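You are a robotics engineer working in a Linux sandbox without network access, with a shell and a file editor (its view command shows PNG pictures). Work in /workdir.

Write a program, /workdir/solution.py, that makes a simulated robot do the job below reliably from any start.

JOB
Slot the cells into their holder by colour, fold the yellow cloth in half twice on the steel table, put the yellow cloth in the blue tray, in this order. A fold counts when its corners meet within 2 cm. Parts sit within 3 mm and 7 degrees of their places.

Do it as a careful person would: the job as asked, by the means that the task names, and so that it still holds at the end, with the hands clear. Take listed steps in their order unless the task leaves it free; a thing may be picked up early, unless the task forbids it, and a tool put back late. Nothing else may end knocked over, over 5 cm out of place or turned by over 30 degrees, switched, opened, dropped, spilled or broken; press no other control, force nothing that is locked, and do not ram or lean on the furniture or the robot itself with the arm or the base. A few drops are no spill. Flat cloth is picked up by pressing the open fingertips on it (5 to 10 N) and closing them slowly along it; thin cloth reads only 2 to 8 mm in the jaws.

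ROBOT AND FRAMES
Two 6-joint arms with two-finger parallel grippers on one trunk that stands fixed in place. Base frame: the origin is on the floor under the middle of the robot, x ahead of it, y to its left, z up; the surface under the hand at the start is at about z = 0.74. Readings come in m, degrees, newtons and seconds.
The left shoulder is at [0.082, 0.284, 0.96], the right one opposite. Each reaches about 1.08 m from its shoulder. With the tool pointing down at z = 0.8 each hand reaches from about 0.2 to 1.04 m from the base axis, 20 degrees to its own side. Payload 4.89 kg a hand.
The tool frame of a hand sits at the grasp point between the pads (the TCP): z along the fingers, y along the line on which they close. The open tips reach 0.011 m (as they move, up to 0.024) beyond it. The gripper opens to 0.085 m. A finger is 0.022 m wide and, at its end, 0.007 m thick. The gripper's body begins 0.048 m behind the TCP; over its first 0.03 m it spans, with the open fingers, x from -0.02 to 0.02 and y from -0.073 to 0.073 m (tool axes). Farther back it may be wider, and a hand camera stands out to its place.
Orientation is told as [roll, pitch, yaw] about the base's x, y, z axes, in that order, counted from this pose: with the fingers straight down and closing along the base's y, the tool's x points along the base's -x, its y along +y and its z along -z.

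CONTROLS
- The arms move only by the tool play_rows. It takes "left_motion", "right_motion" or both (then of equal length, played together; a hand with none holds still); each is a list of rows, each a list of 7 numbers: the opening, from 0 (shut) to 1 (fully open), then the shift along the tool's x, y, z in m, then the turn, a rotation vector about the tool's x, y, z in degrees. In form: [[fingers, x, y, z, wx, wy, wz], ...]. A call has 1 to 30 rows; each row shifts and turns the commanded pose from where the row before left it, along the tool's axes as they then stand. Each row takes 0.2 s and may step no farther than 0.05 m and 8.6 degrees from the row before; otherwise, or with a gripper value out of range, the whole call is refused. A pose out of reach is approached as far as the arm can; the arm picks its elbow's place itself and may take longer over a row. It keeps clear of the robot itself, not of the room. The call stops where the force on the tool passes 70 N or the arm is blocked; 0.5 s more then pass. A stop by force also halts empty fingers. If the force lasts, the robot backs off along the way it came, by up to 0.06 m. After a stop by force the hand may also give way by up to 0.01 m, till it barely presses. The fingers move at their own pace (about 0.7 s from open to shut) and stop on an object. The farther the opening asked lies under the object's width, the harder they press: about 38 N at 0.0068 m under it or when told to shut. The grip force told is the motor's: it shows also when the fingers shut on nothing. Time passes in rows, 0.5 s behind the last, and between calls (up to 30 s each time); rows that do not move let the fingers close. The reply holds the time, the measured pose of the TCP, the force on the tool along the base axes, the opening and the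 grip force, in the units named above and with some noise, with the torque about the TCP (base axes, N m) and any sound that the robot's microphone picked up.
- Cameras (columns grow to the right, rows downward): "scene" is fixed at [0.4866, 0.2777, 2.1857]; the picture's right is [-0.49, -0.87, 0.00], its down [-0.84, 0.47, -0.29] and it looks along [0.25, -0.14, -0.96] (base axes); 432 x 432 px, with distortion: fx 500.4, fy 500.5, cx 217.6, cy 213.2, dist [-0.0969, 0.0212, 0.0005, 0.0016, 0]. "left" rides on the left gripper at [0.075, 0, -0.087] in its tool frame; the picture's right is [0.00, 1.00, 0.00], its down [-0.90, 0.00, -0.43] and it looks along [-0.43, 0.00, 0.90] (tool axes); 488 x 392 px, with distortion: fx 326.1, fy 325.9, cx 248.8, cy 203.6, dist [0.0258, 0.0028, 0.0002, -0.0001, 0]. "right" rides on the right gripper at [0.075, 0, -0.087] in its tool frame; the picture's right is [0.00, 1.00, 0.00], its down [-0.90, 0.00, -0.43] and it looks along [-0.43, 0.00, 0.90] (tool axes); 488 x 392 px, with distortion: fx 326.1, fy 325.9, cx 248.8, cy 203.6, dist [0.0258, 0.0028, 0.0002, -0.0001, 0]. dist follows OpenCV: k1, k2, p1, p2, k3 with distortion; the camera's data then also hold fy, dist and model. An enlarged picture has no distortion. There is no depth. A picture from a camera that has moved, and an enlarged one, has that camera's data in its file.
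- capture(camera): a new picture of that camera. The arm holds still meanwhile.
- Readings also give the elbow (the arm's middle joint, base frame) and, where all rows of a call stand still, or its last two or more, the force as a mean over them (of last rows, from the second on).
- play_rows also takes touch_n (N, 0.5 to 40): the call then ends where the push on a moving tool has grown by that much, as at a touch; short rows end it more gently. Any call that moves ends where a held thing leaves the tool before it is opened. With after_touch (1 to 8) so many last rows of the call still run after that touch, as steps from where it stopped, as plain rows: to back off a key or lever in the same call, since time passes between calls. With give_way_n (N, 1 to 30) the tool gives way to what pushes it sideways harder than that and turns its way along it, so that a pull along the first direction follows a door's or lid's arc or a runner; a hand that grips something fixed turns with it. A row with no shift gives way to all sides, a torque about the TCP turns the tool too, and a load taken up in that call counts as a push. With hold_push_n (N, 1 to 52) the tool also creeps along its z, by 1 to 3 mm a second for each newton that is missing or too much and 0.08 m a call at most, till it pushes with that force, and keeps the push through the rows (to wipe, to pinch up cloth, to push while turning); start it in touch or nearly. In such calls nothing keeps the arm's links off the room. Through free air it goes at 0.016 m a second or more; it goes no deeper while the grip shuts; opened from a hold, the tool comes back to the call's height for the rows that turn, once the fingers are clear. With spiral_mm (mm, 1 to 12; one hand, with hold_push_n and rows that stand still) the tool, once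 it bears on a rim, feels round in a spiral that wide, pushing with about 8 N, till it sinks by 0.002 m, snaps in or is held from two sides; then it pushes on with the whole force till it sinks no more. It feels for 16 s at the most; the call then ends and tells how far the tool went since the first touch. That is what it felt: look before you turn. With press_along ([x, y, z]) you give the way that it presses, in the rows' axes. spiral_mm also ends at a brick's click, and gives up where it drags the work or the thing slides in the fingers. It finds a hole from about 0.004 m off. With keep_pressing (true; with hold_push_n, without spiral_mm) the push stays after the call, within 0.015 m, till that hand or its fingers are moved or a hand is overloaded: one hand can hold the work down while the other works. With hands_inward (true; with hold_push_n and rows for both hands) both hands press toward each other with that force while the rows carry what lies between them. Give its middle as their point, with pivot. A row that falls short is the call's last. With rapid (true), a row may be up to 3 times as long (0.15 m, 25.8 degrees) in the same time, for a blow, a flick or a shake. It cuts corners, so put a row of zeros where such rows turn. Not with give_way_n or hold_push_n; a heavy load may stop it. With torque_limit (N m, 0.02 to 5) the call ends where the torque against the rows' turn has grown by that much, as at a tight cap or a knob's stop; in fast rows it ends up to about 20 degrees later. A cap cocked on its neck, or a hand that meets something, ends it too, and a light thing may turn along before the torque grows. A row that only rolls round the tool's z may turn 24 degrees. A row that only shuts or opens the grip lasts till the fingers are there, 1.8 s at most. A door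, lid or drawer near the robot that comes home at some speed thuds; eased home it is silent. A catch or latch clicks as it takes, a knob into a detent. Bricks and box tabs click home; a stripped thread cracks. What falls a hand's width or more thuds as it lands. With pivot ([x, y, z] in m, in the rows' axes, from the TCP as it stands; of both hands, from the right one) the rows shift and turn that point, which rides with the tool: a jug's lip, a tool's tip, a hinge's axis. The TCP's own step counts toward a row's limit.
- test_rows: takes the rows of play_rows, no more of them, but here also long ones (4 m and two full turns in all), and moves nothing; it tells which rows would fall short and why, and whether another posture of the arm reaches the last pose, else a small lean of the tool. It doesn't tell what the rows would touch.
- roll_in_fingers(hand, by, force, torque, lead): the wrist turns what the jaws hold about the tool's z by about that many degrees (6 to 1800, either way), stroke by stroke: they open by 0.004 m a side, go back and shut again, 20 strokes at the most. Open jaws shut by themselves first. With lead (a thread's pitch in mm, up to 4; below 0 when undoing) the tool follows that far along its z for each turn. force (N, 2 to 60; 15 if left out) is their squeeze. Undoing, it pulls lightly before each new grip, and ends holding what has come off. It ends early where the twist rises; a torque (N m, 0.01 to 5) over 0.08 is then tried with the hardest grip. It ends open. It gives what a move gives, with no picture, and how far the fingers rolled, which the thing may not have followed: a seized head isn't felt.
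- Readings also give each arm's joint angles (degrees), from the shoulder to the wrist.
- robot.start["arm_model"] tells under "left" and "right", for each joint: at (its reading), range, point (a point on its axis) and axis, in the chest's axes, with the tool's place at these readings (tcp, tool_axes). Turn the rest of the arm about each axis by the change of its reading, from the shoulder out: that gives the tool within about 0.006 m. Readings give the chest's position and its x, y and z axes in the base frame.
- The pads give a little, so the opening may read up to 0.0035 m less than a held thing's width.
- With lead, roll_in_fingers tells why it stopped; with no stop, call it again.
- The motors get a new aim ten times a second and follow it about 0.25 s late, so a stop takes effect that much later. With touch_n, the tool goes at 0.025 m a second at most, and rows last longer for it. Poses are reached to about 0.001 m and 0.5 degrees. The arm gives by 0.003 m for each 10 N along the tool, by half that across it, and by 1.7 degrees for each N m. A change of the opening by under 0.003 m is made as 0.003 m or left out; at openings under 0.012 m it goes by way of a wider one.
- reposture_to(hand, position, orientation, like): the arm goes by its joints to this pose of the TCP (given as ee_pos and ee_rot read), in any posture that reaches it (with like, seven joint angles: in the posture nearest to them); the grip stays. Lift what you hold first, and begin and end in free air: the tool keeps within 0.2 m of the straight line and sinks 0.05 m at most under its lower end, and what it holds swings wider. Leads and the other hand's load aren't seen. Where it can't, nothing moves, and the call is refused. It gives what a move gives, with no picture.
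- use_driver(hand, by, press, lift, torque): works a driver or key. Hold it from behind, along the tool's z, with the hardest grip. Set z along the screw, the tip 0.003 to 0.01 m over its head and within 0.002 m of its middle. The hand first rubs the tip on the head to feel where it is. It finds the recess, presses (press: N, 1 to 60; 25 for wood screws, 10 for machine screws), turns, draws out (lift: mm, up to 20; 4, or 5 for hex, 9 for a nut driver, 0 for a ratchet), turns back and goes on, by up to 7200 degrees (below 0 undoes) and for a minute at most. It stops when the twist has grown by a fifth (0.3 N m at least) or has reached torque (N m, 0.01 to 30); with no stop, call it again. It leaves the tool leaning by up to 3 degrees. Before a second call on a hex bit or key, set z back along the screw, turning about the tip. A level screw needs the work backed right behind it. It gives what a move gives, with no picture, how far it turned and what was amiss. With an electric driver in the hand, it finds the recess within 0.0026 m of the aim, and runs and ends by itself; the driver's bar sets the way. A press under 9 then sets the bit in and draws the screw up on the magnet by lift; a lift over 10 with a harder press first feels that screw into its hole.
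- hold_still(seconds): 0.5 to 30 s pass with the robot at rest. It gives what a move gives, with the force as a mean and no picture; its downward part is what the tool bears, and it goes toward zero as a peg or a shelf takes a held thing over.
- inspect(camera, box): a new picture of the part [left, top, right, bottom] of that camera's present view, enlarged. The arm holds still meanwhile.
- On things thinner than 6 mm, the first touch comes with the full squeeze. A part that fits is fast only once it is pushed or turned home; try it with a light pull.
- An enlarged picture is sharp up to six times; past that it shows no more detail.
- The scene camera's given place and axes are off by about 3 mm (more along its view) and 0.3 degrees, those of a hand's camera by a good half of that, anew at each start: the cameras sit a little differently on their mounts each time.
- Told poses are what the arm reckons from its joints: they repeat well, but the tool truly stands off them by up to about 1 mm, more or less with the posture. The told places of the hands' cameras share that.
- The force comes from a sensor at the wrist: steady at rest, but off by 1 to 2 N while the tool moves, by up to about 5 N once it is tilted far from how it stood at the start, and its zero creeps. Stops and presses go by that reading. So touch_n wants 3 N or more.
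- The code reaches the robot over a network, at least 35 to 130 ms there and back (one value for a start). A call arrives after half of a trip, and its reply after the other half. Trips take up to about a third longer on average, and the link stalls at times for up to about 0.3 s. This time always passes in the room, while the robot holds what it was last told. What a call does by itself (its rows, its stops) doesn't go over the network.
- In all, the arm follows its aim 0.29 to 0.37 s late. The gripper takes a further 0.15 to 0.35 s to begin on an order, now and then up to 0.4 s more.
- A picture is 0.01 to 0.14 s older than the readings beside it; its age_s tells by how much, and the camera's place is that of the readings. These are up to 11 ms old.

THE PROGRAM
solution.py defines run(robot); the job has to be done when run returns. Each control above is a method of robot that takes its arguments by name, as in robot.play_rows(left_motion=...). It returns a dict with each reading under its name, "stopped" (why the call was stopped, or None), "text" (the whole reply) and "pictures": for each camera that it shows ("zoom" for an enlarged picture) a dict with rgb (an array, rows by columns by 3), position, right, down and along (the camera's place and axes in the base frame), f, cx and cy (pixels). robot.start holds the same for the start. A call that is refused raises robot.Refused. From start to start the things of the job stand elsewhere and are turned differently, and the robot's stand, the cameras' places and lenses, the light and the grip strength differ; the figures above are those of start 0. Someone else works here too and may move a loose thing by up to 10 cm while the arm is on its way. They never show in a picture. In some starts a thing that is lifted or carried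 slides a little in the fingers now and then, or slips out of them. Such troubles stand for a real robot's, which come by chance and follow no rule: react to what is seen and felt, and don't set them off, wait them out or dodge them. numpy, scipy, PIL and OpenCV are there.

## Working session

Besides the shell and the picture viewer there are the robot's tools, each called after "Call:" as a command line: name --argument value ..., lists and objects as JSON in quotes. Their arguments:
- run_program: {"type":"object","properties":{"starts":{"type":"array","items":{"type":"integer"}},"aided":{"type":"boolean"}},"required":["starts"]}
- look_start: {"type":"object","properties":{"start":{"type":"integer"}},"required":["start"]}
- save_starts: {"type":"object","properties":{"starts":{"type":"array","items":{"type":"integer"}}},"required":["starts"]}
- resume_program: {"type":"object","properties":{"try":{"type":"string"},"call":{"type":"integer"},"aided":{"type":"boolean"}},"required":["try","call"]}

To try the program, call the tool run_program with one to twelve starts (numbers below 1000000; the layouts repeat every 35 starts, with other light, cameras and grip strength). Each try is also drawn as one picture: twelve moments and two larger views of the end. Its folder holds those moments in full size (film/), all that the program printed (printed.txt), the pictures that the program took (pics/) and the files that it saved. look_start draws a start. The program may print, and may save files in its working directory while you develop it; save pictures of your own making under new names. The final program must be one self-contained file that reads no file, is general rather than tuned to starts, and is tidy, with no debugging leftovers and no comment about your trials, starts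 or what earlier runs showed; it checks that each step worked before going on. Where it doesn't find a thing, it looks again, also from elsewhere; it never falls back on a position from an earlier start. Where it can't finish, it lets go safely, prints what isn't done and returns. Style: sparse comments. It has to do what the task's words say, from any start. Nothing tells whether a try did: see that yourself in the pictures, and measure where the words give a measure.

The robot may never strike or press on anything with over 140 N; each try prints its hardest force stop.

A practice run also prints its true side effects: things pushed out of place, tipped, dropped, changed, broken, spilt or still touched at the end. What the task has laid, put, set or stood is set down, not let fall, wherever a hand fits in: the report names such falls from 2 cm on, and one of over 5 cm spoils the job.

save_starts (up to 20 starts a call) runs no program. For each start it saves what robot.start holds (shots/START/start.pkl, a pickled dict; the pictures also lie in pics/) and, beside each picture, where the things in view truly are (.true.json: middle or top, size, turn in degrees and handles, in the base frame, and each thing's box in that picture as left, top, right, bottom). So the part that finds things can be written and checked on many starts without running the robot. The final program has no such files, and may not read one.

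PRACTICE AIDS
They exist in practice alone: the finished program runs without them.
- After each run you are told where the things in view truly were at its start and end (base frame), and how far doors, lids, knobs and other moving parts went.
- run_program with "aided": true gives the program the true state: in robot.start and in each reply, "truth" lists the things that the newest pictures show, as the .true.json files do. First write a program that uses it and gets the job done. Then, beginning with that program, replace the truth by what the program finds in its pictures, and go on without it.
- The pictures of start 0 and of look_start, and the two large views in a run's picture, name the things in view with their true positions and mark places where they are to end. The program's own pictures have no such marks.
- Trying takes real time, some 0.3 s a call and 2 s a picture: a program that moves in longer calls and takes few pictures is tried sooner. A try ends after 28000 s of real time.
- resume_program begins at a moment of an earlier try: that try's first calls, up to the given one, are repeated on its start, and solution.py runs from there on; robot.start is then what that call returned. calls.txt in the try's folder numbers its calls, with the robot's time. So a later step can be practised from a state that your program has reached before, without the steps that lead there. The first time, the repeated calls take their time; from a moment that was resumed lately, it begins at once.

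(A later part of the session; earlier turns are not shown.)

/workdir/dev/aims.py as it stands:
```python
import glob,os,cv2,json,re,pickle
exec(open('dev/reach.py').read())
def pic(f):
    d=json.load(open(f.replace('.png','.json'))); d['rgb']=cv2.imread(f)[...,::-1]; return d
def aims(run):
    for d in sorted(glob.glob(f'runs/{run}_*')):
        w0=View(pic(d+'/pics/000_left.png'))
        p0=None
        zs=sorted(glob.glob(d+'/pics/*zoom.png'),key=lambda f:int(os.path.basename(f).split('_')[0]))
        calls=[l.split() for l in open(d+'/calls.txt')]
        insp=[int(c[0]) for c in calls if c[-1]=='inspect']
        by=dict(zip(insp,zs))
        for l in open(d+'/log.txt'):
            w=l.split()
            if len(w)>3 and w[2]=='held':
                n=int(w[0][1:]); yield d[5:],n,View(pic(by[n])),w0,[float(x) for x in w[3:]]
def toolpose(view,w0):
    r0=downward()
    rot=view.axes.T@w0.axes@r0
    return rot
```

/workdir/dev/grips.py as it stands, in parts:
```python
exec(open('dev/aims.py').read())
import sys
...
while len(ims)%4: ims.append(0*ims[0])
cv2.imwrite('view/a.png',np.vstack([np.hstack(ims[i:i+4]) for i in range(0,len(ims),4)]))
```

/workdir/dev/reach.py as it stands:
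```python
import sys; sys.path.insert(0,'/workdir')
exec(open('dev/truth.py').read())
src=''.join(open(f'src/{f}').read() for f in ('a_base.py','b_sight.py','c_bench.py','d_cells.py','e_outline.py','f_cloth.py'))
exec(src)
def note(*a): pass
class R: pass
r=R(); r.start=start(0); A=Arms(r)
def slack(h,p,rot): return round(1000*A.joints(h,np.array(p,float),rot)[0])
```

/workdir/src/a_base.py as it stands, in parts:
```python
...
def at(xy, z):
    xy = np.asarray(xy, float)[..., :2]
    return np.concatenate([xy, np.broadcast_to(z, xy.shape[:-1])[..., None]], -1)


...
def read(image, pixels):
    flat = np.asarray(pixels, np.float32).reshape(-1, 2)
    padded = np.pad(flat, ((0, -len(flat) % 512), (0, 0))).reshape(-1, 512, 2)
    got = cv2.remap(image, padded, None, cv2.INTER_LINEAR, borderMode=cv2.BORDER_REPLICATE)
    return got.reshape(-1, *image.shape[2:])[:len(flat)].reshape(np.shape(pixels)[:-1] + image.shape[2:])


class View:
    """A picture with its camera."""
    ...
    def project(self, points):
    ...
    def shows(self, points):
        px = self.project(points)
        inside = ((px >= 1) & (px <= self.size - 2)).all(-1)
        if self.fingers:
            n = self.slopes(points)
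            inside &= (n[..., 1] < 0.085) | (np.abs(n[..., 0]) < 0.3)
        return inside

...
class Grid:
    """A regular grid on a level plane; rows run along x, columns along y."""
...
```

Call:
run_program --starts '[717894,296460,854221,414693,915474,795357,968608,852061,751297,611403,36774,967287]'

```text
start 717894: the program ran to its end; ended at 510 s after 289 calls; force stops 0; side effects: none; picture: runs/043_start717894/film.png
truly, at the start (base frame, m): red reference cell middle [0.762, 0.387, 0.764], turned 150.0 degrees; orange reference cell middle [0.721, 0.317, 0.764], turned -127.0 degrees; yellow reference cell middle [0.682, 0.049, 0.764], turned -44.0 degrees; green reference cell middle [0.611, 0.241, 0.764], turned -164.0 degrees; blue reference cell middle [0.653, 0.101, 0.764], turned -112.0 degrees; purple reference cell middle [0.737, 0.151, 0.764], turned 129.0 degrees; pink reference cell middle [0.768, 0.049, 0.764], turned 81.0 degrees; white reference cell middle [0.672, 0.185, 0.764], turned 38.0 degrees; grey reference cell middle [0.635, 0.168, 0.764], turned 136.0 degrees; black reference cell middle [0.707, 0.237, 0.764], turned -127.0 degrees; yellow cloth middle [0.75, -0.092, 0.758], its own corners [[0.778, -0.056, 0.741], [0.801, -0.164, 0.741], [0.725, -0.211, 0.741], [0.64, 0.015, 0.742]], 31% lying open; steel table top [0.974, -0.11, 0.74], turned -90.0 degrees; cel tray top [0.79, -0.45, 0.744], turned -90.0 degrees; wooden cell holder middle [0.86, 0.2, 0.753], turned -90.0 degrees; blue tray middle [0.79, -0.45, 0.751], turned -90.0 degrees
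truly, at the end (base frame, m): red reference cell middle [0.886, 0.281, 0.772], turned -90.0 degrees; orange reference cell middle [0.887, 0.24, 0.772], turned -90.0 degrees; yellow reference cell middle [0.887, 0.2, 0.772], turned -90.0 degrees; green reference cell middle [0.887, 0.16, 0.772], turned -90.0 degrees; blue reference cell middle [0.886, 0.12, 0.772], turned -90.0 degrees; purple reference cell middle [0.845, 0.28, 0.772], turned -90.0 degrees; pink reference cell middle [0.845, 0.24, 0.772], turned -90.0 degrees; white reference cell middle [0.845, 0.2, 0.772], turned -90.0 degrees; grey reference cell middle [0.845, 0.16, 0.772], turned -89.0 degrees; black reference cell middle [0.845, 0.12, 0.772], turned -90.0 degrees; yellow cloth middle [0.789, -0.453, 0.748], its own corners [[0.708, -0.38, 0.754], [0.716, -0.378, 0.745], [0.724, -0.373, 0.747], [0.719, -0.374, 0.75]], 27% lying open; steel table top [0.974, -0.11, 0.74], turned -90.0 degrees; cel tray top [0.79, -0.45, 0.744], turned -90.0 degrees; blue tray middle [0.79, -0.45, 0.751], turned -90.0 degrees
Done.

start 296460: the program ran to its end; ended at 564 s after 306 calls; force stops 0; side effects: none; picture: runs/043_start296460/film.png
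truly, at the start (base frame, m): red reference cell middle [0.781, 0.501, 0.764], turned -115.0 degrees; orange reference cell middle [0.58, 0.284, 0.764], turned -73.0 degrees; yellow reference cell middle [0.702, 0.186, 0.764], turned -40.0 degrees; green reference cell middle [0.788, 0.275, 0.764], turned -25.0 degrees; blue reference cell middle [0.648, 0.164, 0.764], turned 125.0 degrees; purple reference cell middle [0.662, 0.291, 0.764], turned -73.0 degrees; pink reference cell middle [0.759, 0.238, 0.764], turned -24.0 degrees; white reference cell middle [0.716, 0.413, 0.764], turned 113.0 degrees; grey reference cell middle [0.758, 0.103, 0.764], turned 2.0 degrees; black reference cell middle [0.749, 0.309, 0.764], turned 5.0 degrees; yellow cloth middle [0.735, -0.05, 0.757], its own corners [[0.746, -0.005, 0.741], [0.775, -0.127, 0.741], [0.707, -0.163, 0.741], [0.613, 0.051, 0.741]], 33% lying open; steel table top [0.974, -0.01, 0.74], turned -90.0 degrees; cel tray top [0.79, -0.35, 0.744], turned -90.0 degrees; wooden cell holder middle [0.86, 0.3, 0.753], turned -90.0 degrees; blue tray middle [0.79, -0.35, 0.751], turned -90.0 degrees
truly, at the end (base frame, m): red reference cell middle [0.877, 0.38, 0.772], turned -91.0 degrees; orange reference cell middle [0.877, 0.34, 0.772], turned -92.0 degrees; yellow reference cell middle [0.876, 0.299, 0.772], turned -91.0 degrees; green reference cell middle [0.876, 0.26, 0.772], turned -91.0 degrees; blue reference cell middle [0.875, 0.22, 0.772], turned -90.0 degrees; purple reference cell middle [0.835, 0.38, 0.772], turned -91.0 degrees; pink reference cell middle [0.835, 0.34, 0.772], turned -91.0 degrees; white reference cell middle [0.834, 0.3, 0.772], turned -91.0 degrees; grey reference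 cell middle [0.834, 0.26, 0.772], turned -91.0 degrees; black reference cell middle [0.834, 0.22, 0.772], turned -90.0 degrees; yellow cloth middle [0.787, -0.349, 0.748], its own corners [[0.716, -0.274, 0.749], [0.713, -0.273, 0.747], [0.708, -0.278, 0.747], [0.712, -0.274, 0.751]], 27% lying open; steel table top [0.974, -0.01, 0.74], turned -90.0 degrees; cel tray top [0.79, -0.35, 0.744], turned -90.0 degrees; blue tray middle [0.79, -0.35, 0.751], turned -90.0 degrees
Done.

start 854221: the program ran to its end; ended at 511 s after 277 calls; force stops 0; side effects: none; picture: runs/043_start854221/film.png
truly, at the start (base frame, m): red reference cell middle [0.801, 0.476, 0.764], turned 172.0 degrees; orange reference cell middle [0.693, 0.227, 0.764], turned -113.0 degrees; yellow reference cell middle [0.792, 0.177, 0.764], turned 60.0 degrees; green reference cell middle [0.667, 0.537, 0.764], turned 4.0 degrees; blue reference cell middle [0.679, 0.189, 0.764], turned 63.0 degrees; purple reference cell middle [0.784, 0.389, 0.764], turned -13.0 degrees; pink reference cell middle [0.831, 0.222, 0.764], turned 136.0 degrees; white reference cell middle [0.719, 0.462, 0.764], turned 177.0 degrees; grey reference cell middle [0.617, 0.285, 0.764], turned 158.0 degrees; black reference cell middle [0.722, 0.263, 0.764], turned -155.0 degrees; yellow cloth middle [0.753, -0.034, 0.758], its own corners [[0.757, 0.004, 0.741], [0.83, -0.068, 0.741], [0.763, -0.16, 0.741], [0.598, 0.015, 0.741]], 32% lying open; steel table top [0.974, 0.04, 0.74], turned -90.0 degrees; cel tray top [0.79, -0.3, 0.744], turned -90.0 degrees; wooden cell holder middle [0.86, 0.35, 0.753], turned -90.0 degrees; leaflet middle [1.058, 0.303, 0.873], turned -98.0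 degrees; blue tray middle [0.79, -0.3, 0.751], turned -90.0 degrees
truly, at the end (base frame, m): red reference cell middle [0.885, 0.432, 0.772], turned -90.0 degrees; orange reference cell middle [0.884, 0.392, 0.772], turned -90.0 degrees; yellow reference cell middle [0.884, 0.352, 0.772], turned -90.0 degrees; green reference cell middle [0.885, 0.312, 0.772], turned -90.0 degrees; blue reference cell middle [0.885, 0.271, 0.772], turned -90.0 degrees; purple reference cell middle [0.843, 0.432, 0.772], turned -90.0 degrees; pink reference cell middle [0.843, 0.392, 0.772], turned -90.0 degrees; white reference cell middle [0.843, 0.352, 0.772], turned -90.0 degrees; grey reference cell middle [0.843, 0.312, 0.772], turned -90.0 degrees; black reference cell middle [0.842, 0.272, 0.772], turned -90.0 degrees; yellow cloth middle [0.787, -0.303, 0.748], its own corners [[0.708, -0.227, 0.751], [0.717, -0.229, 0.745], [0.713, -0.227, 0.747], [0.717, -0.222, 0.75]], 26% lying open; steel table top [0.974, 0.04, 0.74], turned -90.0 degrees; cel tray top [0.79, -0.3, 0.744], turned -90.0 degrees
Done.

start 414693: the program ran to its end; ended at 494 s after 283 calls; force stops 0; side effects: none; picture: runs/043_start414693/film.png
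truly, at the start (base frame, m): red reference cell middle [0.806, 0.37, 0.764], turned -40.0 degrees; orange reference cell middle [0.722, 0.324, 0.764], turned -39.0 degrees; yellow reference cell middle [0.763, 0.058, 0.764], turned -178.0 degrees; green reference cell middle [0.855, 0.397, 0.764], turned -177.0 degrees; blue reference cell middle [0.676, 0.183, 0.764], turned -37.0 degrees; purple reference cell middle [0.933, 0.399, 0.764], turned -105.0 degrees; pink reference cell middle [0.798, 0.145, 0.764], turned 93.0 degrees; white reference cell middle [0.744, 0.436, 0.764], turned 50.0 degrees; grey reference cell middle [0.648, 0.139, 0.764], turned -76.0 degrees; black reference cell middle [0.815, 0.224, 0.764], turned -132.0 degrees; yellow cloth middle [0.817, -0.101, 0.756], its own corners [[0.844, -0.061, 0.741], [0.857, -0.171, 0.741], [0.799, -0.223, 0.741], [0.697, -0.004, 0.742]], 34% lying open; steel table top [1.024, -0.06, 0.74], turned -90.0 degrees; cel tray top [0.84, -0.4, 0.744], turned -90.0 degrees; blue tray middle [0.84, -0.4, 0.751], turned -90.0 degrees
truly, at the end (base frame, m): red reference cell middle [0.928, 0.329, 0.772], turned -90.0 degrees; orange reference cell middle [0.928, 0.289, 0.772], turned -91.0 degrees; yellow reference cell middle [0.928, 0.25, 0.772], turned -91.0 degrees; green reference cell middle [0.928, 0.209, 0.772], turned -91.0 degrees; blue reference cell middle [0.927, 0.169, 0.772], turned -90.0 degrees; purple reference cell middle [0.886, 0.33, 0.772], turned -91.0 degrees; pink reference cell middle [0.886, 0.29, 0.772], turned -91.0 degrees; white reference cell middle [0.886, 0.25, 0.772], turned -91.0 degrees; grey reference cell middle [0.886, 0.209, 0.772], turned -91.0 degrees;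 black reference cell middle [0.885, 0.169, 0.772], turned -90.0 degrees; yellow cloth middle [0.836, -0.399, 0.748], its own corners [[0.759, -0.322, 0.751], [0.763, -0.324, 0.745], [0.765, -0.32, 0.746], [0.769, -0.319, 0.75]], 27% lying open; steel table top [1.024, -0.06, 0.74], turned -90.0 degrees; cel tray top [0.84, -0.4, 0.744], turned -90.0 degrees
Done.

start 915474: the program ran to its end; ended at 497 s after 273 calls; force stops 0; side effects: none; picture: runs/043_start915474/film.png
truly, at the start (base frame, m): red reference cell middle [0.682, 0.399, 0.764], turned 30.0 degrees; orange reference cell middle [0.689, 0.352, 0.764], turned -85.0 degrees; yellow reference cell middle [0.857, 0.07, 0.764], turned -57.0 degrees; green reference cell middle [0.649, 0.513, 0.764], turned -16.0 degrees; blue reference cell middle [0.649, 0.248, 0.764], turned 64.0 degrees; purple reference cell middle [0.717, 0.479, 0.764], turned -125.0 degrees; pink reference cell middle [0.666, 0.169, 0.764], turned 21.0 degrees; white reference cell middle [0.708, 0.296, 0.764], turned -8.0 degrees; grey reference cell middle [0.779, 0.2, 0.764], turned 143.0 degrees; black reference cell middle [0.752, 0.25, 0.764], turned -98.0 degrees; yellow cloth middle [0.748, -0.014, 0.756], its own corners [[0.768, 0.025, 0.741], [0.784, -0.084, 0.741], [0.725, -0.116, 0.741], [0.658, 0.11, 0.741]], 31% lying open; steel table top [0.974, 0.04, 0.74], turned -90.0 degrees; cel tray top [0.79, -0.3, 0.744], turned -90.0 degrees; wooden cell holder middle [0.86, 0.35, 0.753], turned -90.0 degrees; blue tray middle [0.79, -0.3, 0.751], turned -90.0 degrees
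truly, at the end (base frame, m): red reference cell middle [0.881, 0.43, 0.772], turned -90.0 degrees; orange reference cell middle [0.882, 0.39, 0.772], turned -89.0 degrees; yellow reference cell middle [0.882, 0.35, 0.772], turned -90.0 degrees; green reference cell middle [0.882, 0.31, 0.772], turned -90.0 degrees; blue reference cell middle [0.882, 0.27, 0.772], turned -89.0 degrees; purple reference cell middle [0.839, 0.43, 0.772], turned -90.0 degrees; pink reference cell middle [0.84, 0.39, 0.772], turned -90.0 degrees; white reference cell middle [0.84, 0.349, 0.772], turned -90.0 degrees; grey reference cell middle [0.84, 0.309, 0.772], turned -90.0 degrees; black reference cell middle [0.841, 0.269, 0.772], turned -90.0 degrees; yellow cloth middle [0.784, -0.303, 0.748], its own corners [[0.705, -0.227, 0.752], [0.719, -0.226, 0.745], [0.711, -0.222, 0.747], [0.718, -0.222, 0.749]], 26% lying open; steel table top [0.974, 0.04, 0.74], turned -90.0 degrees; cel tray top [0.79, -0.3, 0.744], turned -90.0 degrees
Done.

start 795357: the program ran to its end; ended at 484 s after 276 calls; force stops 0; side effects: none; picture: runs/043_start795357/film.png
truly, at the start (base frame, m): red reference cell middle [0.651, 0.322, 0.764], turned 171.0 degrees; orange reference cell middle [0.625, 0.159, 0.764], turned -13.0 degrees; yellow reference cell middle [0.8, 0.025, 0.764], turned 123.0 degrees; green reference cell middle [0.687, 0.35, 0.764], turned -26.0 degrees; blue reference cell middle [0.664, 0.241, 0.764], turned 169.0 degrees; purple reference cell middle [0.706, 0.177, 0.764], turned -169.0 degrees; pink reference cell middle [0.784, 0.207, 0.764], turned -10.0 degrees; white reference cell middle [0.738, 0.37, 0.764], turned 118.0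 degrees; black reference cell middle [0.763, 0.171, 0.764], turned -129.0 degrees; yellow cloth middle [0.799, -0.125, 0.758], its own corners [[0.819, -0.08, 0.741], [0.855, -0.182, 0.741], [0.779, -0.24, 0.741], [0.694, -0.022, 0.741]], 31% lying open; steel table top [0.974, -0.06, 0.74], turned -90.0 degrees; cel tray top [0.79, -0.4, 0.744], turned -90.0 degrees; blue tray middle [0.79, -0.4, 0.751], turned -90.0 degrees; wooden cell holder middle [0.86, 0.25, 0.753], turned -90.0 degrees
truly, at the end (base frame, m): red reference cell middle [0.883, 0.33, 0.772], turned -90.0 degrees; orange reference cell middle [0.883, 0.29, 0.772], turned -90.0 degrees; yellow reference cell middle [0.883, 0.249, 0.772], turned -90.0 degrees; green reference cell middle [0.883, 0.21, 0.772], turned -90.0 degrees; blue reference cell middle [0.883, 0.17, 0.772], turned -90.0 degrees; purple reference cell middle [0.841, 0.33, 0.772], turned -90.0 degrees; pink reference cell middle [0.841, 0.29, 0.772], turned -90.0 degrees; white reference cell middle [0.842, 0.25, 0.772], turned -91.0 degrees; grey reference cell middle [0.841, 0.21, 0.772], turned -90.0 degrees; black reference cell middle [0.841, 0.17, 0.772], turned -90.0 degrees; yellow cloth middle [0.786, -0.395, 0.748], its own corners [[0.709, -0.32, 0.755], [0.715, -0.321, 0.745], [0.713, -0.318, 0.747], [0.715, -0.317, 0.749]], 26% lying open; steel table top [0.974, -0.06, 0.74], turned -90.0 degrees; cel tray top [0.79, -0.4, 0.744], turned -90.0 degrees; blue tray middle [0.79, -0.4, 0.751], turned -90.0 degrees
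Done.

start 968608: the program ran to its end; ended at 536 s after 300 calls; force stops 0; side effects: none; picture: runs/043_start968608/film.png
truly, at the start (base frame, m): red reference cell middle [0.897, 0.324, 0.764], turned -119.0 degrees; orange reference cell middle [0.694, 0.11, 0.764], turned 44.0 degrees; yellow reference cell middle [0.81, 0.018, 0.764], turned 83.0 degrees; green reference cell middle [0.677, 0.302, 0.764], turned -121.0 degrees; blue reference cell middle [0.776, 0.052, 0.764], turned 172.0 degrees; purple reference cell middle [0.736, 0.121, 0.764], turned -82.0 degrees; pink reference cell middle [0.925, -0.019, 0.764], turned -79.0 degrees; white reference cell middle [0.793, 0.273, 0.764], turned 152.0 degrees; grey reference cell middle [0.757, -0.058, 0.764], turned -47.0 degrees; black reference cell middle [0.793, 0.124, 0.764], turned -99.0 degrees; yellow cloth middle [0.844, -0.207, 0.756], its own corners [[0.846, -0.15, 0.741], [0.916, -0.247, 0.741], [0.852, -0.325, 0.741], [0.7, -0.141, 0.741]], 33% lying open; steel table top [1.024, -0.16, 0.74], turned -90.0 degrees; cel tray top [0.84, -0.5, 0.744], turned -90.0 degrees; wooden cell holder middle [0.91, 0.15, 0.753], turned -90.0 degrees; blue tray middle [0.84, -0.5, 0.751], turned -90.0 degrees
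truly, at the end (base frame, m): red reference cell middle [0.934, 0.232, 0.772], turned -91.0 degrees; orange reference cell middle [0.933, 0.191, 0.772], turned -91.0 degrees; yellow reference cell middle [0.934, 0.151, 0.772], turned -91.0 degrees; green reference cell middle [0.933, 0.111, 0.772], turned -90.0 degrees; blue reference cell middle [0.933, 0.072, 0.772], turned -90.0 degrees; purple reference cell middle [0.892, 0.232, 0.772], turned -91.0 degrees; pink reference cell middle [0.891, 0.192, 0.772], turned -90.0 degrees; white reference cell middle [0.891, 0.152, 0.772], turned -90.0 degrees; grey reference cell middle [0.892, 0.112, 0.772], turned -91.0 degrees; black reference cell middle [0.891, 0.071, 0.772], turned -90.0 degrees; yellow cloth middle [0.834, -0.5, 0.748], its own corners [[0.759, -0.423, 0.749], [0.762, -0.424, 0.745], [0.763, -0.421, 0.747], [0.767, -0.42, 0.749]], 26% lying open; steel table top [1.024, -0.16, 0.74], turned -90.0 degrees; cel tray top [0.84, -0.5, 0.744], turned -90.0 degrees
Done.

start 852061: the program ran to its end; ended at 639 s after 386 calls; force stops 0; side effects: none; picture: runs/043_start852061/film.png
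truly, at the start (base frame, m): red reference cell middle [0.79, 0.455, 0.764], turned 120.0 degrees; orange reference cell middle [0.734, 0.154, 0.764], turned 1.0 degrees; green reference cell middle [0.673, 0.329, 0.764], turned 85.0 degrees; blue reference cell middle [0.709, 0.055, 0.764], turned -72.0 degrees; purple reference cell middle [0.785, 0.216, 0.764], turned -52.0 degrees; pink reference cell middle [0.804, 0.114, 0.764], turned -103.0 degrees; white reference cell middle [0.771, 0.405, 0.764], turned -126.0 degrees; grey reference cell middle [0.81, 0.027, 0.764], turned 32.0 degrees; black reference cell middle [0.732, 0.109, 0.764], turned 71.0 degrees; yellow cloth middle [0.804, -0.074, 0.759], its own corners [[0.824, -0.05, 0.742], [0.814, -0.153, 0.741], [0.784, -0.179, 0.741], [0.706, 0.027, 0.768]], 29% lying open; steel table top [0.974, -0.06, 0.74], turned -90.0 degrees; cel tray top [0.79, -0.4, 0.744], turned -90.0 degrees; wooden cell holder middle [0.86, 0.25, 0.753], turned -90.0 degrees
truly, at the end (base frame, m): red reference cell middle [0.885, 0.331, 0.772], turned -90.0 degrees; orange reference cell middle [0.885, 0.291, 0.772], turned -90.0 degrees; green reference cell middle [0.885, 0.21, 0.772], turned -90.0 degrees; blue reference cell middle [0.886, 0.17, 0.772], turned -90.0 degrees; purple reference cell middle [0.843, 0.331, 0.772], turned -90.0 degrees; pink reference cell middle [0.843, 0.29, 0.772], turned -90.0 degrees; white reference cell middle [0.844, 0.251, 0.772], turned -91.0 degrees; grey reference cell middle [0.843, 0.211, 0.772], turned -90.0 degrees; black reference cell middle [0.843, 0.171, 0.772], turned -90.0 degrees; yellow cloth middle [0.819, -0.128, 0.752], its own corners [[0.904, -0.082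, 0.741], [0.82, -0.189, 0.743], [0.81, -0.232, 0.741], [0.704, -0.009, 0.747]], 33% lying open; steel table top [0.974, -0.06, 0.74], turned -90.0 degrees; cel tray top [0.79, -0.4, 0.744], turned -90.0 degrees; blue tray middle [0.79, -0.4, 0.751], turned -90.0 degrees
Not done: the cells are not all slotted, and the cloth is neither folded nor in the tray (1 of the cells are not in their holes).

start 751297: the program ran to its end; ended at 623 s after 366 calls; force stops 0; side effects: none; picture: runs/043_start751297/film.png
truly, at the start (base frame, m): red reference cell middle [0.676, 0.312, 0.764], turned -23.0 degrees; orange reference cell middle [0.712, 0.326, 0.764], turned 180.0 degrees; yellow reference cell middle [0.634, 0.057, 0.764], turned 162.0 degrees; green reference cell middle [0.615, 0.319, 0.764], turned 74.0 degrees; blue reference cell middle [0.735, 0.098, 0.764], turned 173.0 degrees; purple reference cell middle [0.812, 0.331, 0.764], turned 47.0 degrees; pink reference cell middle [0.775, 0.238, 0.764], turned 105.0 degrees; white reference cell middle [0.665, 0.204, 0.764], turned -66.0 degrees; grey reference cell middle [0.729, 0.156, 0.764], turned -41.0 degrees; black reference cell middle [0.688, 0.174, 0.764], turned -7.0 degrees; yellow cloth middle [0.757, -0.149, 0.759], its own corners [[0.75, -0.098, 0.741], [0.844, -0.176, 0.741], [0.798, -0.243, 0.741], [0.607, -0.095, 0.741]], 31% lying open; steel table top [0.974, -0.11, 0.74], turned -90.0 degrees; cel tray top [0.79, -0.45, 0.744], turned -90.0 degrees; wooden cell holder middle [0.86, 0.2, 0.753], turned -90.0 degrees
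truly, at the end (base frame, m): red reference cell middle [0.881, 0.28, 0.772], turned -90.0 degrees; orange reference cell middle [0.881, 0.239, 0.772], turned -90.0 degrees; yellow reference cell middle [0.881, 0.199, 0.772], turned -90.0 degrees; green reference cell middle [0.881, 0.16, 0.772], turned -90.0 degrees; blue reference cell middle [0.881, 0.12, 0.772], turned -90.0 degrees; purple reference cell middle [0.839, 0.28, 0.772], turned -90.0 degrees; pink reference cell middle [0.839, 0.239, 0.772], turned -90.0 degrees; white reference cell middle [0.839, 0.199, 0.772], turned -90.0 degrees; grey reference cell middle [0.839, 0.159, 0.772], turned -90.0 degrees; black reference cell middle [0.839, 0.119, 0.772], turned -90.0 degrees; yellow cloth middle [0.79, -0.452, 0.748], its own corners [[0.711, -0.374, 0.748], [0.72, -0.377, 0.745], [0.723, -0.374, 0.746], [0.716, -0.372, 0.747]], 28% lying open; steel table top [0.974, -0.11, 0.74], turned -90.0 degrees; cel tray top [0.79, -0.45, 0.744], turned -90.0 degrees; blue tray middle [0.79, -0.45, 0.751], turned -90.0 degrees
Trying the cloth again: it does not slide into place
Trying the cloth again: it does not slide into place
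Done.

start 611403: the program ran to its end; ended at 520 s after 289 calls; force stops 0; side effects: none; picture: runs/043_start611403/film.png
truly, at the start (base frame, m): red reference cell middle [0.802, 0.317, 0.764], turned -122.0 degrees; orange reference cell middle [0.766, 0.289, 0.764], turned 10.0 degrees; yellow reference cell middle [0.821, 0.106, 0.764], turned -23.0 degrees; green reference cell middle [0.698, 0.438, 0.764], turned -63.0 degrees; blue reference cell middle [0.668, 0.054, 0.764], turned -94.0 degrees; purple reference cell middle [0.817, 0.258, 0.764], turned 151.0 degrees; pink reference cell middle [0.74, 0.138, 0.764], turned -125.0 degrees; white reference cell middle [0.837, 0.313, 0.764], turned -123.0 degrees; grey reference cell middle [0.81, 0.172, 0.764], turned 34.0 degrees; black reference cell middle [0.67, 0.127, 0.764], turned -21.0 degrees; yellow cloth middle [0.821, -0.11, 0.758], its own corners [[0.843, -0.086, 0.741], [0.856, -0.18, 0.741], [0.779, -0.202, 0.741], [0.749, 0.02, 0.741]], 28% lying open; steel table top [1.024, -0.06, 0.74], turned -90.0 degrees; cel tray top [0.84, -0.4, 0.744], turned -90.0 degrees; blue tray middle [0.84, -0.4, 0.751], turned -90.0 degrees
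truly, at the end (base frame, m): red reference cell middle [0.935, 0.329, 0.772], turned -90.0 degrees; yellow reference cell middle [0.935, 0.249, 0.772], turned -90.0 degrees; green reference cell middle [0.935, 0.209, 0.772], turned -90.0 degrees; blue reference cell middle [0.935, 0.17, 0.772], turned -90.0 degrees; purple reference cell middle [0.893, 0.329, 0.772], turned -90.0 degrees; pink reference cell middle [0.893, 0.289, 0.772], turned -90.0 degrees; white reference cell middle [0.893, 0.249, 0.772], turned -90.0 degrees; grey reference cell middle [0.893, 0.21, 0.772], turned -91.0 degrees; black reference cell middle [0.893, 0.17, 0.772], turned -90.0 degrees; yellow cloth middle [0.838, -0.404, 0.748], its own corners [[0.757, -0.331, 0.747], [0.771, -0.329, 0.745], [0.764, -0.328, 0.747], [0.766, -0.327, 0.749]], 26% lying open; steel table top [1.024, -0.06, 0.74], turned -90.0 degrees; cel tray top [0.84, -0.4, 0.744], turned -90.0 degrees
Done.

start 36774: the program ran to its end; ended at 504 s after 277 calls; force stops 0; side effects: none; picture: runs/043_start36774/film.png
truly, at the start (base frame, m): red reference cell middle [0.869, 0.369, 0.764], turned -110.0 degrees; orange reference cell middle [0.696, 0.125, 0.764], turned -84.0 degrees; yellow reference cell middle [0.812, 0.086, 0.764], turned 141.0 degrees; green reference cell middle [0.92, 0.379, 0.764], turned -137.0 degrees; blue reference cell middle [0.745, 0.169, 0.764], turned 21.0 degrees; purple reference cell middle [0.862, 0.289, 0.764], turned -175.0 degrees; pink reference cell middle [0.951, 0.065, 0.764], turned -169.0 degrees; white reference cell middle [0.8, 0.191, 0.764], turned -42.0 degrees; grey reference cell middle [0.772, 0.13, 0.764], turned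 94.0 degrees; black reference cell middle [0.835, 0.208, 0.764], turned 70.0 degrees; yellow cloth middle [0.896, -0.071, 0.758], its own corners [[0.897, -0.023, 0.741], [0.981, -0.103, 0.741], [0.933, -0.157, 0.741], [0.747, -0.018, 0.741]], 31% lying open; steel table top [1.074, -0.06, 0.74], turned -90.0 degrees; cel tray top [0.89, -0.4, 0.744], turned -90.0 degrees; blue tray middle [0.89, -0.4, 0.751], turned -90.0 degrees
truly, at the end (base frame, m): red reference cell middle [0.98, 0.33, 0.772], turned -90.0 degrees; orange reference cell middle [0.981, 0.29, 0.772], turned -90.0 degrees; yellow reference cell middle [0.981, 0.251, 0.772], turned -90.0 degrees; green reference cell middle [0.981, 0.211, 0.772], turned -90.0 degrees; blue reference cell middle [0.981, 0.17, 0.772], turned -90.0 degrees; purple reference cell middle [0.938, 0.331, 0.772], turned -90.0 degrees; pink reference cell middle [0.939, 0.29, 0.772], turned -90.0 degrees; white reference cell middle [0.939, 0.249, 0.772], turned -91.0 degrees; grey reference cell middle [0.939, 0.21, 0.772], turned -90.0 degrees; black reference cell middle [0.94, 0.17, 0.772], turned -90.0 degrees; yellow cloth middle [0.889, -0.401, 0.748], its own corners [[0.812, -0.322, 0.752], [0.817, -0.328, 0.745], [0.82, -0.323, 0.746], [0.818, -0.321, 0.749]], 27% lying open; steel table top [1.074, -0.06, 0.74], turned -90.0 degrees; cel tray top [0.89, -0.4, 0.744], turned -90.0 degrees
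Done.

start 967287: the program ran to its end; ended at 578 s after 340 calls; force stops 0; side effects: none; picture: runs/043_start967287/film.png
truly, at the start (base frame, m): red reference cell middle [0.803, 0.466, 0.764], turned -6.0 degrees; orange reference cell middle [0.635, 0.215, 0.764], turned 157.0 degrees; yellow reference cell middle [0.875, 0.069, 0.764], turned -135.0 degrees; green reference cell middle [0.675, 0.408, 0.764], turned -18.0 degrees; blue reference cell middle [0.73, 0.323, 0.764], turned 97.0 degrees; purple reference cell middle [0.827, 0.435, 0.764], turned -19.0 degrees; pink reference cell middle [0.738, 0.162, 0.764], turned 90.0 degrees; white reference cell middle [0.69, 0.228, 0.764], turned 136.0 degrees; grey reference cell middle [0.798, 0.152, 0.764], turned -167.0 degrees; black reference cell middle [0.784, 0.276, 0.764], turned -39.0 degrees; yellow cloth middle [0.846, -0.023, 0.758], its own corners [[0.863, 0.017, 0.741], [0.904, -0.081, 0.741], [0.849, -0.131, 0.741], [0.736, 0.071, 0.742]], 30% lying open; steel table top [0.974, -0.01, 0.74], turned -90.0 degrees; cel tray top [0.79, -0.35, 0.744], turned -90.0 degrees; wooden cell holder middle [0.86, 0.3, 0.753], turned -90.0 degrees
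truly, at the end (base frame, m): red reference cell middle [0.886, 0.381, 0.772], turned -90.0 degrees; orange reference cell middle [0.886, 0.339, 0.772], turned -90.0 degrees; yellow reference cell middle [0.886, 0.3, 0.772], turned -90.0 degrees; green reference cell middle [0.886, 0.26, 0.772], turned -90.0 degrees; blue reference cell middle [0.886, 0.22, 0.772], turned -90.0 degrees; purple reference cell middle [0.844, 0.38, 0.772], turned -90.0 degrees; pink reference cell middle [0.844, 0.34, 0.772], turned -90.0 degrees; white reference cell middle [0.845, 0.3, 0.772], turned -90.0 degrees; grey reference cell middle [0.844, 0.259, 0.772], turned -90.0 degrees; black reference cell middle [0.844, 0.221, 0.772], turned -90.0 degrees; yellow cloth middle [0.792, -0.352, 0.748], its own corners [[0.714, -0.276, 0.754], [0.719, -0.279, 0.745], [0.72, -0.274, 0.746], [0.721, -0.274, 0.75]], 27% lying open; steel table top [0.974, -0.01, 0.74], turned -90.0 degrees; cel tray top [0.79, -0.35, 0.744], turned -90.0 degrees; blue tray middle [0.79, -0.35, 0.751], turned -90.0 degrees
Trying the cloth again: it does not slide into place
Done.
```

```bash
cd /workdir && cp solution.py /workdir/dev/final_v1.py && cat dev/late.py; sed -n '165,386p' runs/043_start852061/calls.txt | awk '{printf "%s:%s:%s ", $1,$2,substr($4,1,4)}'; ls runs/043_start852061/pics/*.png | sort -t/ -k4 -n | tail -90 | xargs -n1 basename | tr '\n' ' '
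```

```text
import sys,glob,os
sys.path.insert(0,'/workdir/dev')
import cv2,numpy as np
# late.py out cols scale run:from:to ...
out,cols,scale=sys.argv[1],int(sys.argv[2]),float(sys.argv[3]); ims=[]
for a in sys.argv[4:]:
    run,*r=a.split(':'); lo,hi=int(r[0]),int(r[1]) if len(r)>1 else 99999
    for f in sorted(glob.glob(f'/workdir/runs/{run}/pics/*.png'),key=lambda f:int(os.path.basename(f).split('_')[0])):
        n=int(os.path.basename(f).split('_')[0])
        if lo<=n<=hi:
            im=cv2.resize(cv2.imread(f),(int(488*scale),int(392*scale)),interpolation=cv2.INTER_AREA); cv2.putText(im,run[4:]+' '+os.path.basename(f)[:-4],(3,13),0,0.45,(0,255,0),1); ims.append(im)
while len(ims)%cols: ims.append(0*ims[0])
cv2.imwrite(out,np.vstack([np.hstack(ims[i:i+cols]) for i in range(0,len(ims),cols)]))
165:269.2:play 166:269.2:insp 167:270.6:play 168:272.9:play 169:274.8:play 170:276.0:play 171:277.9:play 172:278.0:insp 173:281.4:play 174:281.4:insp 175:283.9:play 176:283.9:insp 177:284.9:play 178:286.8:play 179:288.3:play 180:295.0:play 181:297.0:play 182:298.6:play 183:299.9:play 184:304.4:play 185:304.5:insp 186:307.1:play 187:307.1:insp 188:308.1:play 189:309.9:play 190:311.4:play 191:314.1:play 192:314.2:insp 193:315.5:play 194:317.8:play 195:319.5:play 196:320.8:play 197:322.9:play 198:323.1:capt 199:324.6:play 200:324.6:capt 201:327.5:play 202:327.6:capt 203:329.3:play 204:329.3:capt 205:331.7:play 206:331.8:capt 207:333.5:play 208:333.5:capt 209:335.7:play 210:335.8:capt 211:338.3:play 212:338.4:capt 213:340.1:play 214:340.1:capt 215:341.6:play 216:341.7:capt 217:356.1:play 218:356.2:capt 219:356.3:capt 220:359.1:play 221:359.1:capt 222:359.2:capt 223:362.0:play 224:362.0:capt 225:362.1:capt 226:367.1:play 227:371.3:play 228:371.4:capt 229:375.8:play 230:378.7:play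 231:380.0:play 232:381.7:play 233:382.8:play 234:384.1:play 235:387.2:play 236:388.1:play 237:390.6:play 238:390.7:capt 239:393.3:play 240:393.3:capt 241:395.0:play 242:395.0:capt 243:396.9:play 244:396.9:capt 245:398.2:play 246:398.3:capt 247:400.0:play 248:400.0:capt 249:402.6:play 250:402.7:capt 251:404.4:play 252:404.4:capt 253:418.7:play 254:418.8:capt 255:420.2:play 256:420.3:capt 257:423.9:play 258:423.9:capt 259:425.5:play 260:425.5:capt 261:427.2:play 262:427.3:capt 263:429.0:play 264:429.0:capt 265:430.3:play 266:430.4:capt 267:432.1:play 268:432.1:capt 269:434.7:play 270:434.9:capt 271:436.6:play 272:436.7:capt 273:449.5:play 274:449.6:capt 275:449.6:capt 276:452.5:play 277:452.5:capt 278:452.6:capt 279:455.4:play 280:455.4:capt 281:455.5:capt 282:460.8:play 283:464.7:play 284:464.8:capt 285:469.3:play 286:472.2:play 287:473.5:play 288:475.3:play 289:476.6:play 290:477.9:play 291:480.9:play 292:481.8:play 293:484.4:play 294:484.4:capt 295:487.1:play 296:487.1:capt 297:489.5:play 298:489.5:capt 299:491.2:play 300:491.3:capt 301:492.7:play 302:492.8:capt 303:495.4:play 304:495.5:capt 305:497.4:play 306:497.5:capt 307:499.2:play 308:499.2:capt 309:514.0:play 310:514.1:capt 311:516.5:play 312:516.5:capt 313:519.4:play 314:519.5:capt 315:521.0:play 316:521.0:capt 317:522.5:play 318:522.6:capt 319:524.1:play 320:524.1:capt 321:525.5:play 322:525.5:capt 323:528.1:play 324:528.1:capt 325:529.9:play 326:529.9:capt 327:531.4:play 328:531.4:capt 329:546.0:play 330:546.1:capt 331:546.1:capt 332:549.0:play 333:549.0:capt 334:549.1:capt 335:551.9:play 336:551.9:capt 337:552.0:capt 338:556.3:play 339:560.3:play 340:560.3:capt 341:564.9:play 342:567.8:play 343:569.1:play 344:571.0:play 345:572.1:play 346:573.4:play 347:576.5:play 348:577.4:play 349:580.0:play 350:580.0:capt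 351:581.7:play 352:581.8:capt 353:583.5:play 354:583.5:capt 355:585.0:play 356:585.1:capt 357:587.3:play 358:587.3:capt 359:589.9:play 360:590.0:capt 361:591.7:play 362:591.8:capt 363:593.5:play 364:593.5:capt 365:606.6:play 366:606.7:capt 367:609.0:play 368:609.1:capt 369:611.9:play 370:611.9:capt 371:613.4:play 372:613.5:capt 373:615.0:play 374:615.0:capt 375:616.8:play 376:616.9:capt 377:618.2:play 378:618.2:capt 379:620.9:play 380:621.0:capt 381:622.7:play 382:622.7:capt 383:624.2:play 384:624.3:capt 385:637.8:play 386:638.7:play 203_zoom.png 205_zoom.png 215_zoom.png 217_zoom.png 223_zoom.png 229_left.png 231_left.png 233_left.png 236_left.png 238_left.png 240_left.png 242_left.png 244_left.png 246_left.png 248_left.png 251_left.png 252_right.png 254_left.png 255_right.png 257_left.png 258_right.png 261_right.png 272_left.png 274_left.png 276_left.png 279_left.png 281_left.png 283_left.png 285_left.png 287_left.png 290_left.png 292_left.png 294_left.png 296_left.png 298_left.png 300_left.png 302_left.png 304_left.png 306_left.png 308_left.png 311_left.png 312_right.png 314_left.png 315_right.png 317_left.png 318_right.png 321_right.png 332_left.png 334_left.png 336_left.png 338_left.png 340_left.png 342_left.png 344_left.png 347_left.png 349_left.png 351_left.png 353_left.png 355_left.png 357_left.png 359_left.png 361_left.png 364_left.png 366_left.png 368_left.png 370_left.png 371_right.png 373_left.png 374_right.png 376_left.png 377_right.png 381_right.png 391_left.png 393_left.png 395_left.png 397_left.png 400_left.png 402_left.png 404_left.png 406_left.png 408_left.png 410_left.png 412_left.png 414_left.png 416_left.png 418_left.png 420_left.png 423_left.png 425_left.png 427_left.png 
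```

View /workdir/runs/043_start852061/film.png

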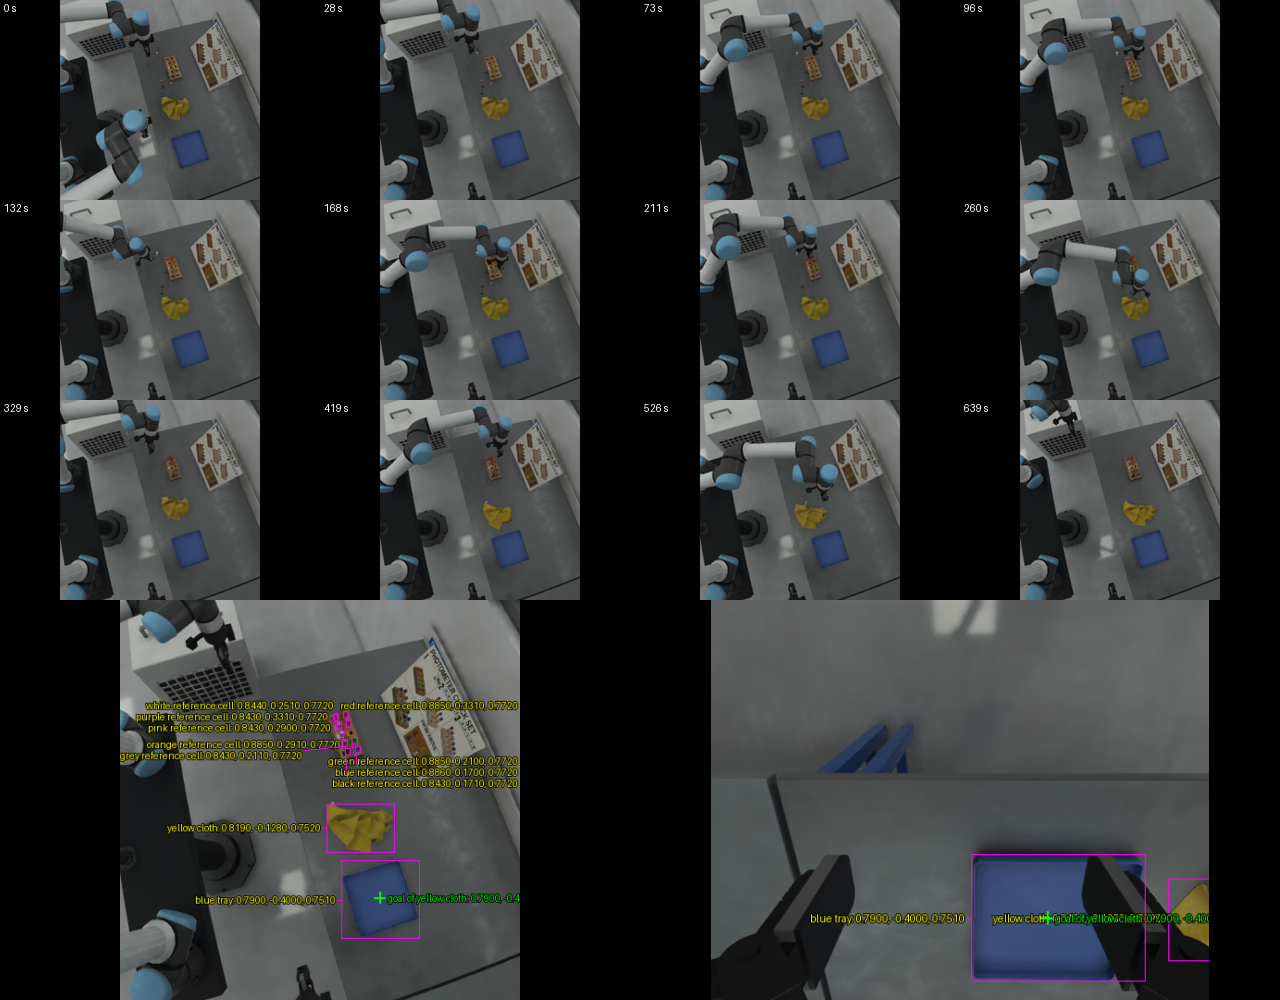

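```bash
cd /workdir && python3 - <<'EOF'
exec(open('dev/aims.py').read())
d='runs/043_start852061/pics/'
ims=[]
for f in ['261_right','321_right','381_right']+[f'{n}_left' for n in (242,244,276,279,302,304,336,338,340,361,364,395,397,400,420,423,425)]:
    p=pic(d+f+'.png'); v=View(p); G=Grid((0.6,-0.15),(0.85,0.1),0.0007)
    im=read(np.ascontiguousarray(p['rgb'][...,::-1]),v.project(at(G.xy,0.75)))*v.shows(at(G.xy,0.75))[...,None]
    im=(255*(im[::-1,::-1]/255)**0.7).astype(np.uint8).copy(); cv2.putText(im,f,(3,13),0,0.45,(0,255,0),1); ims.append(im)
cv2.imwrite('view/a.png',np.vstack([np.hstack(ims[i:i+5]) for i in range(0,len(ims),5)]))
EOF
```

```text
(no output)
```

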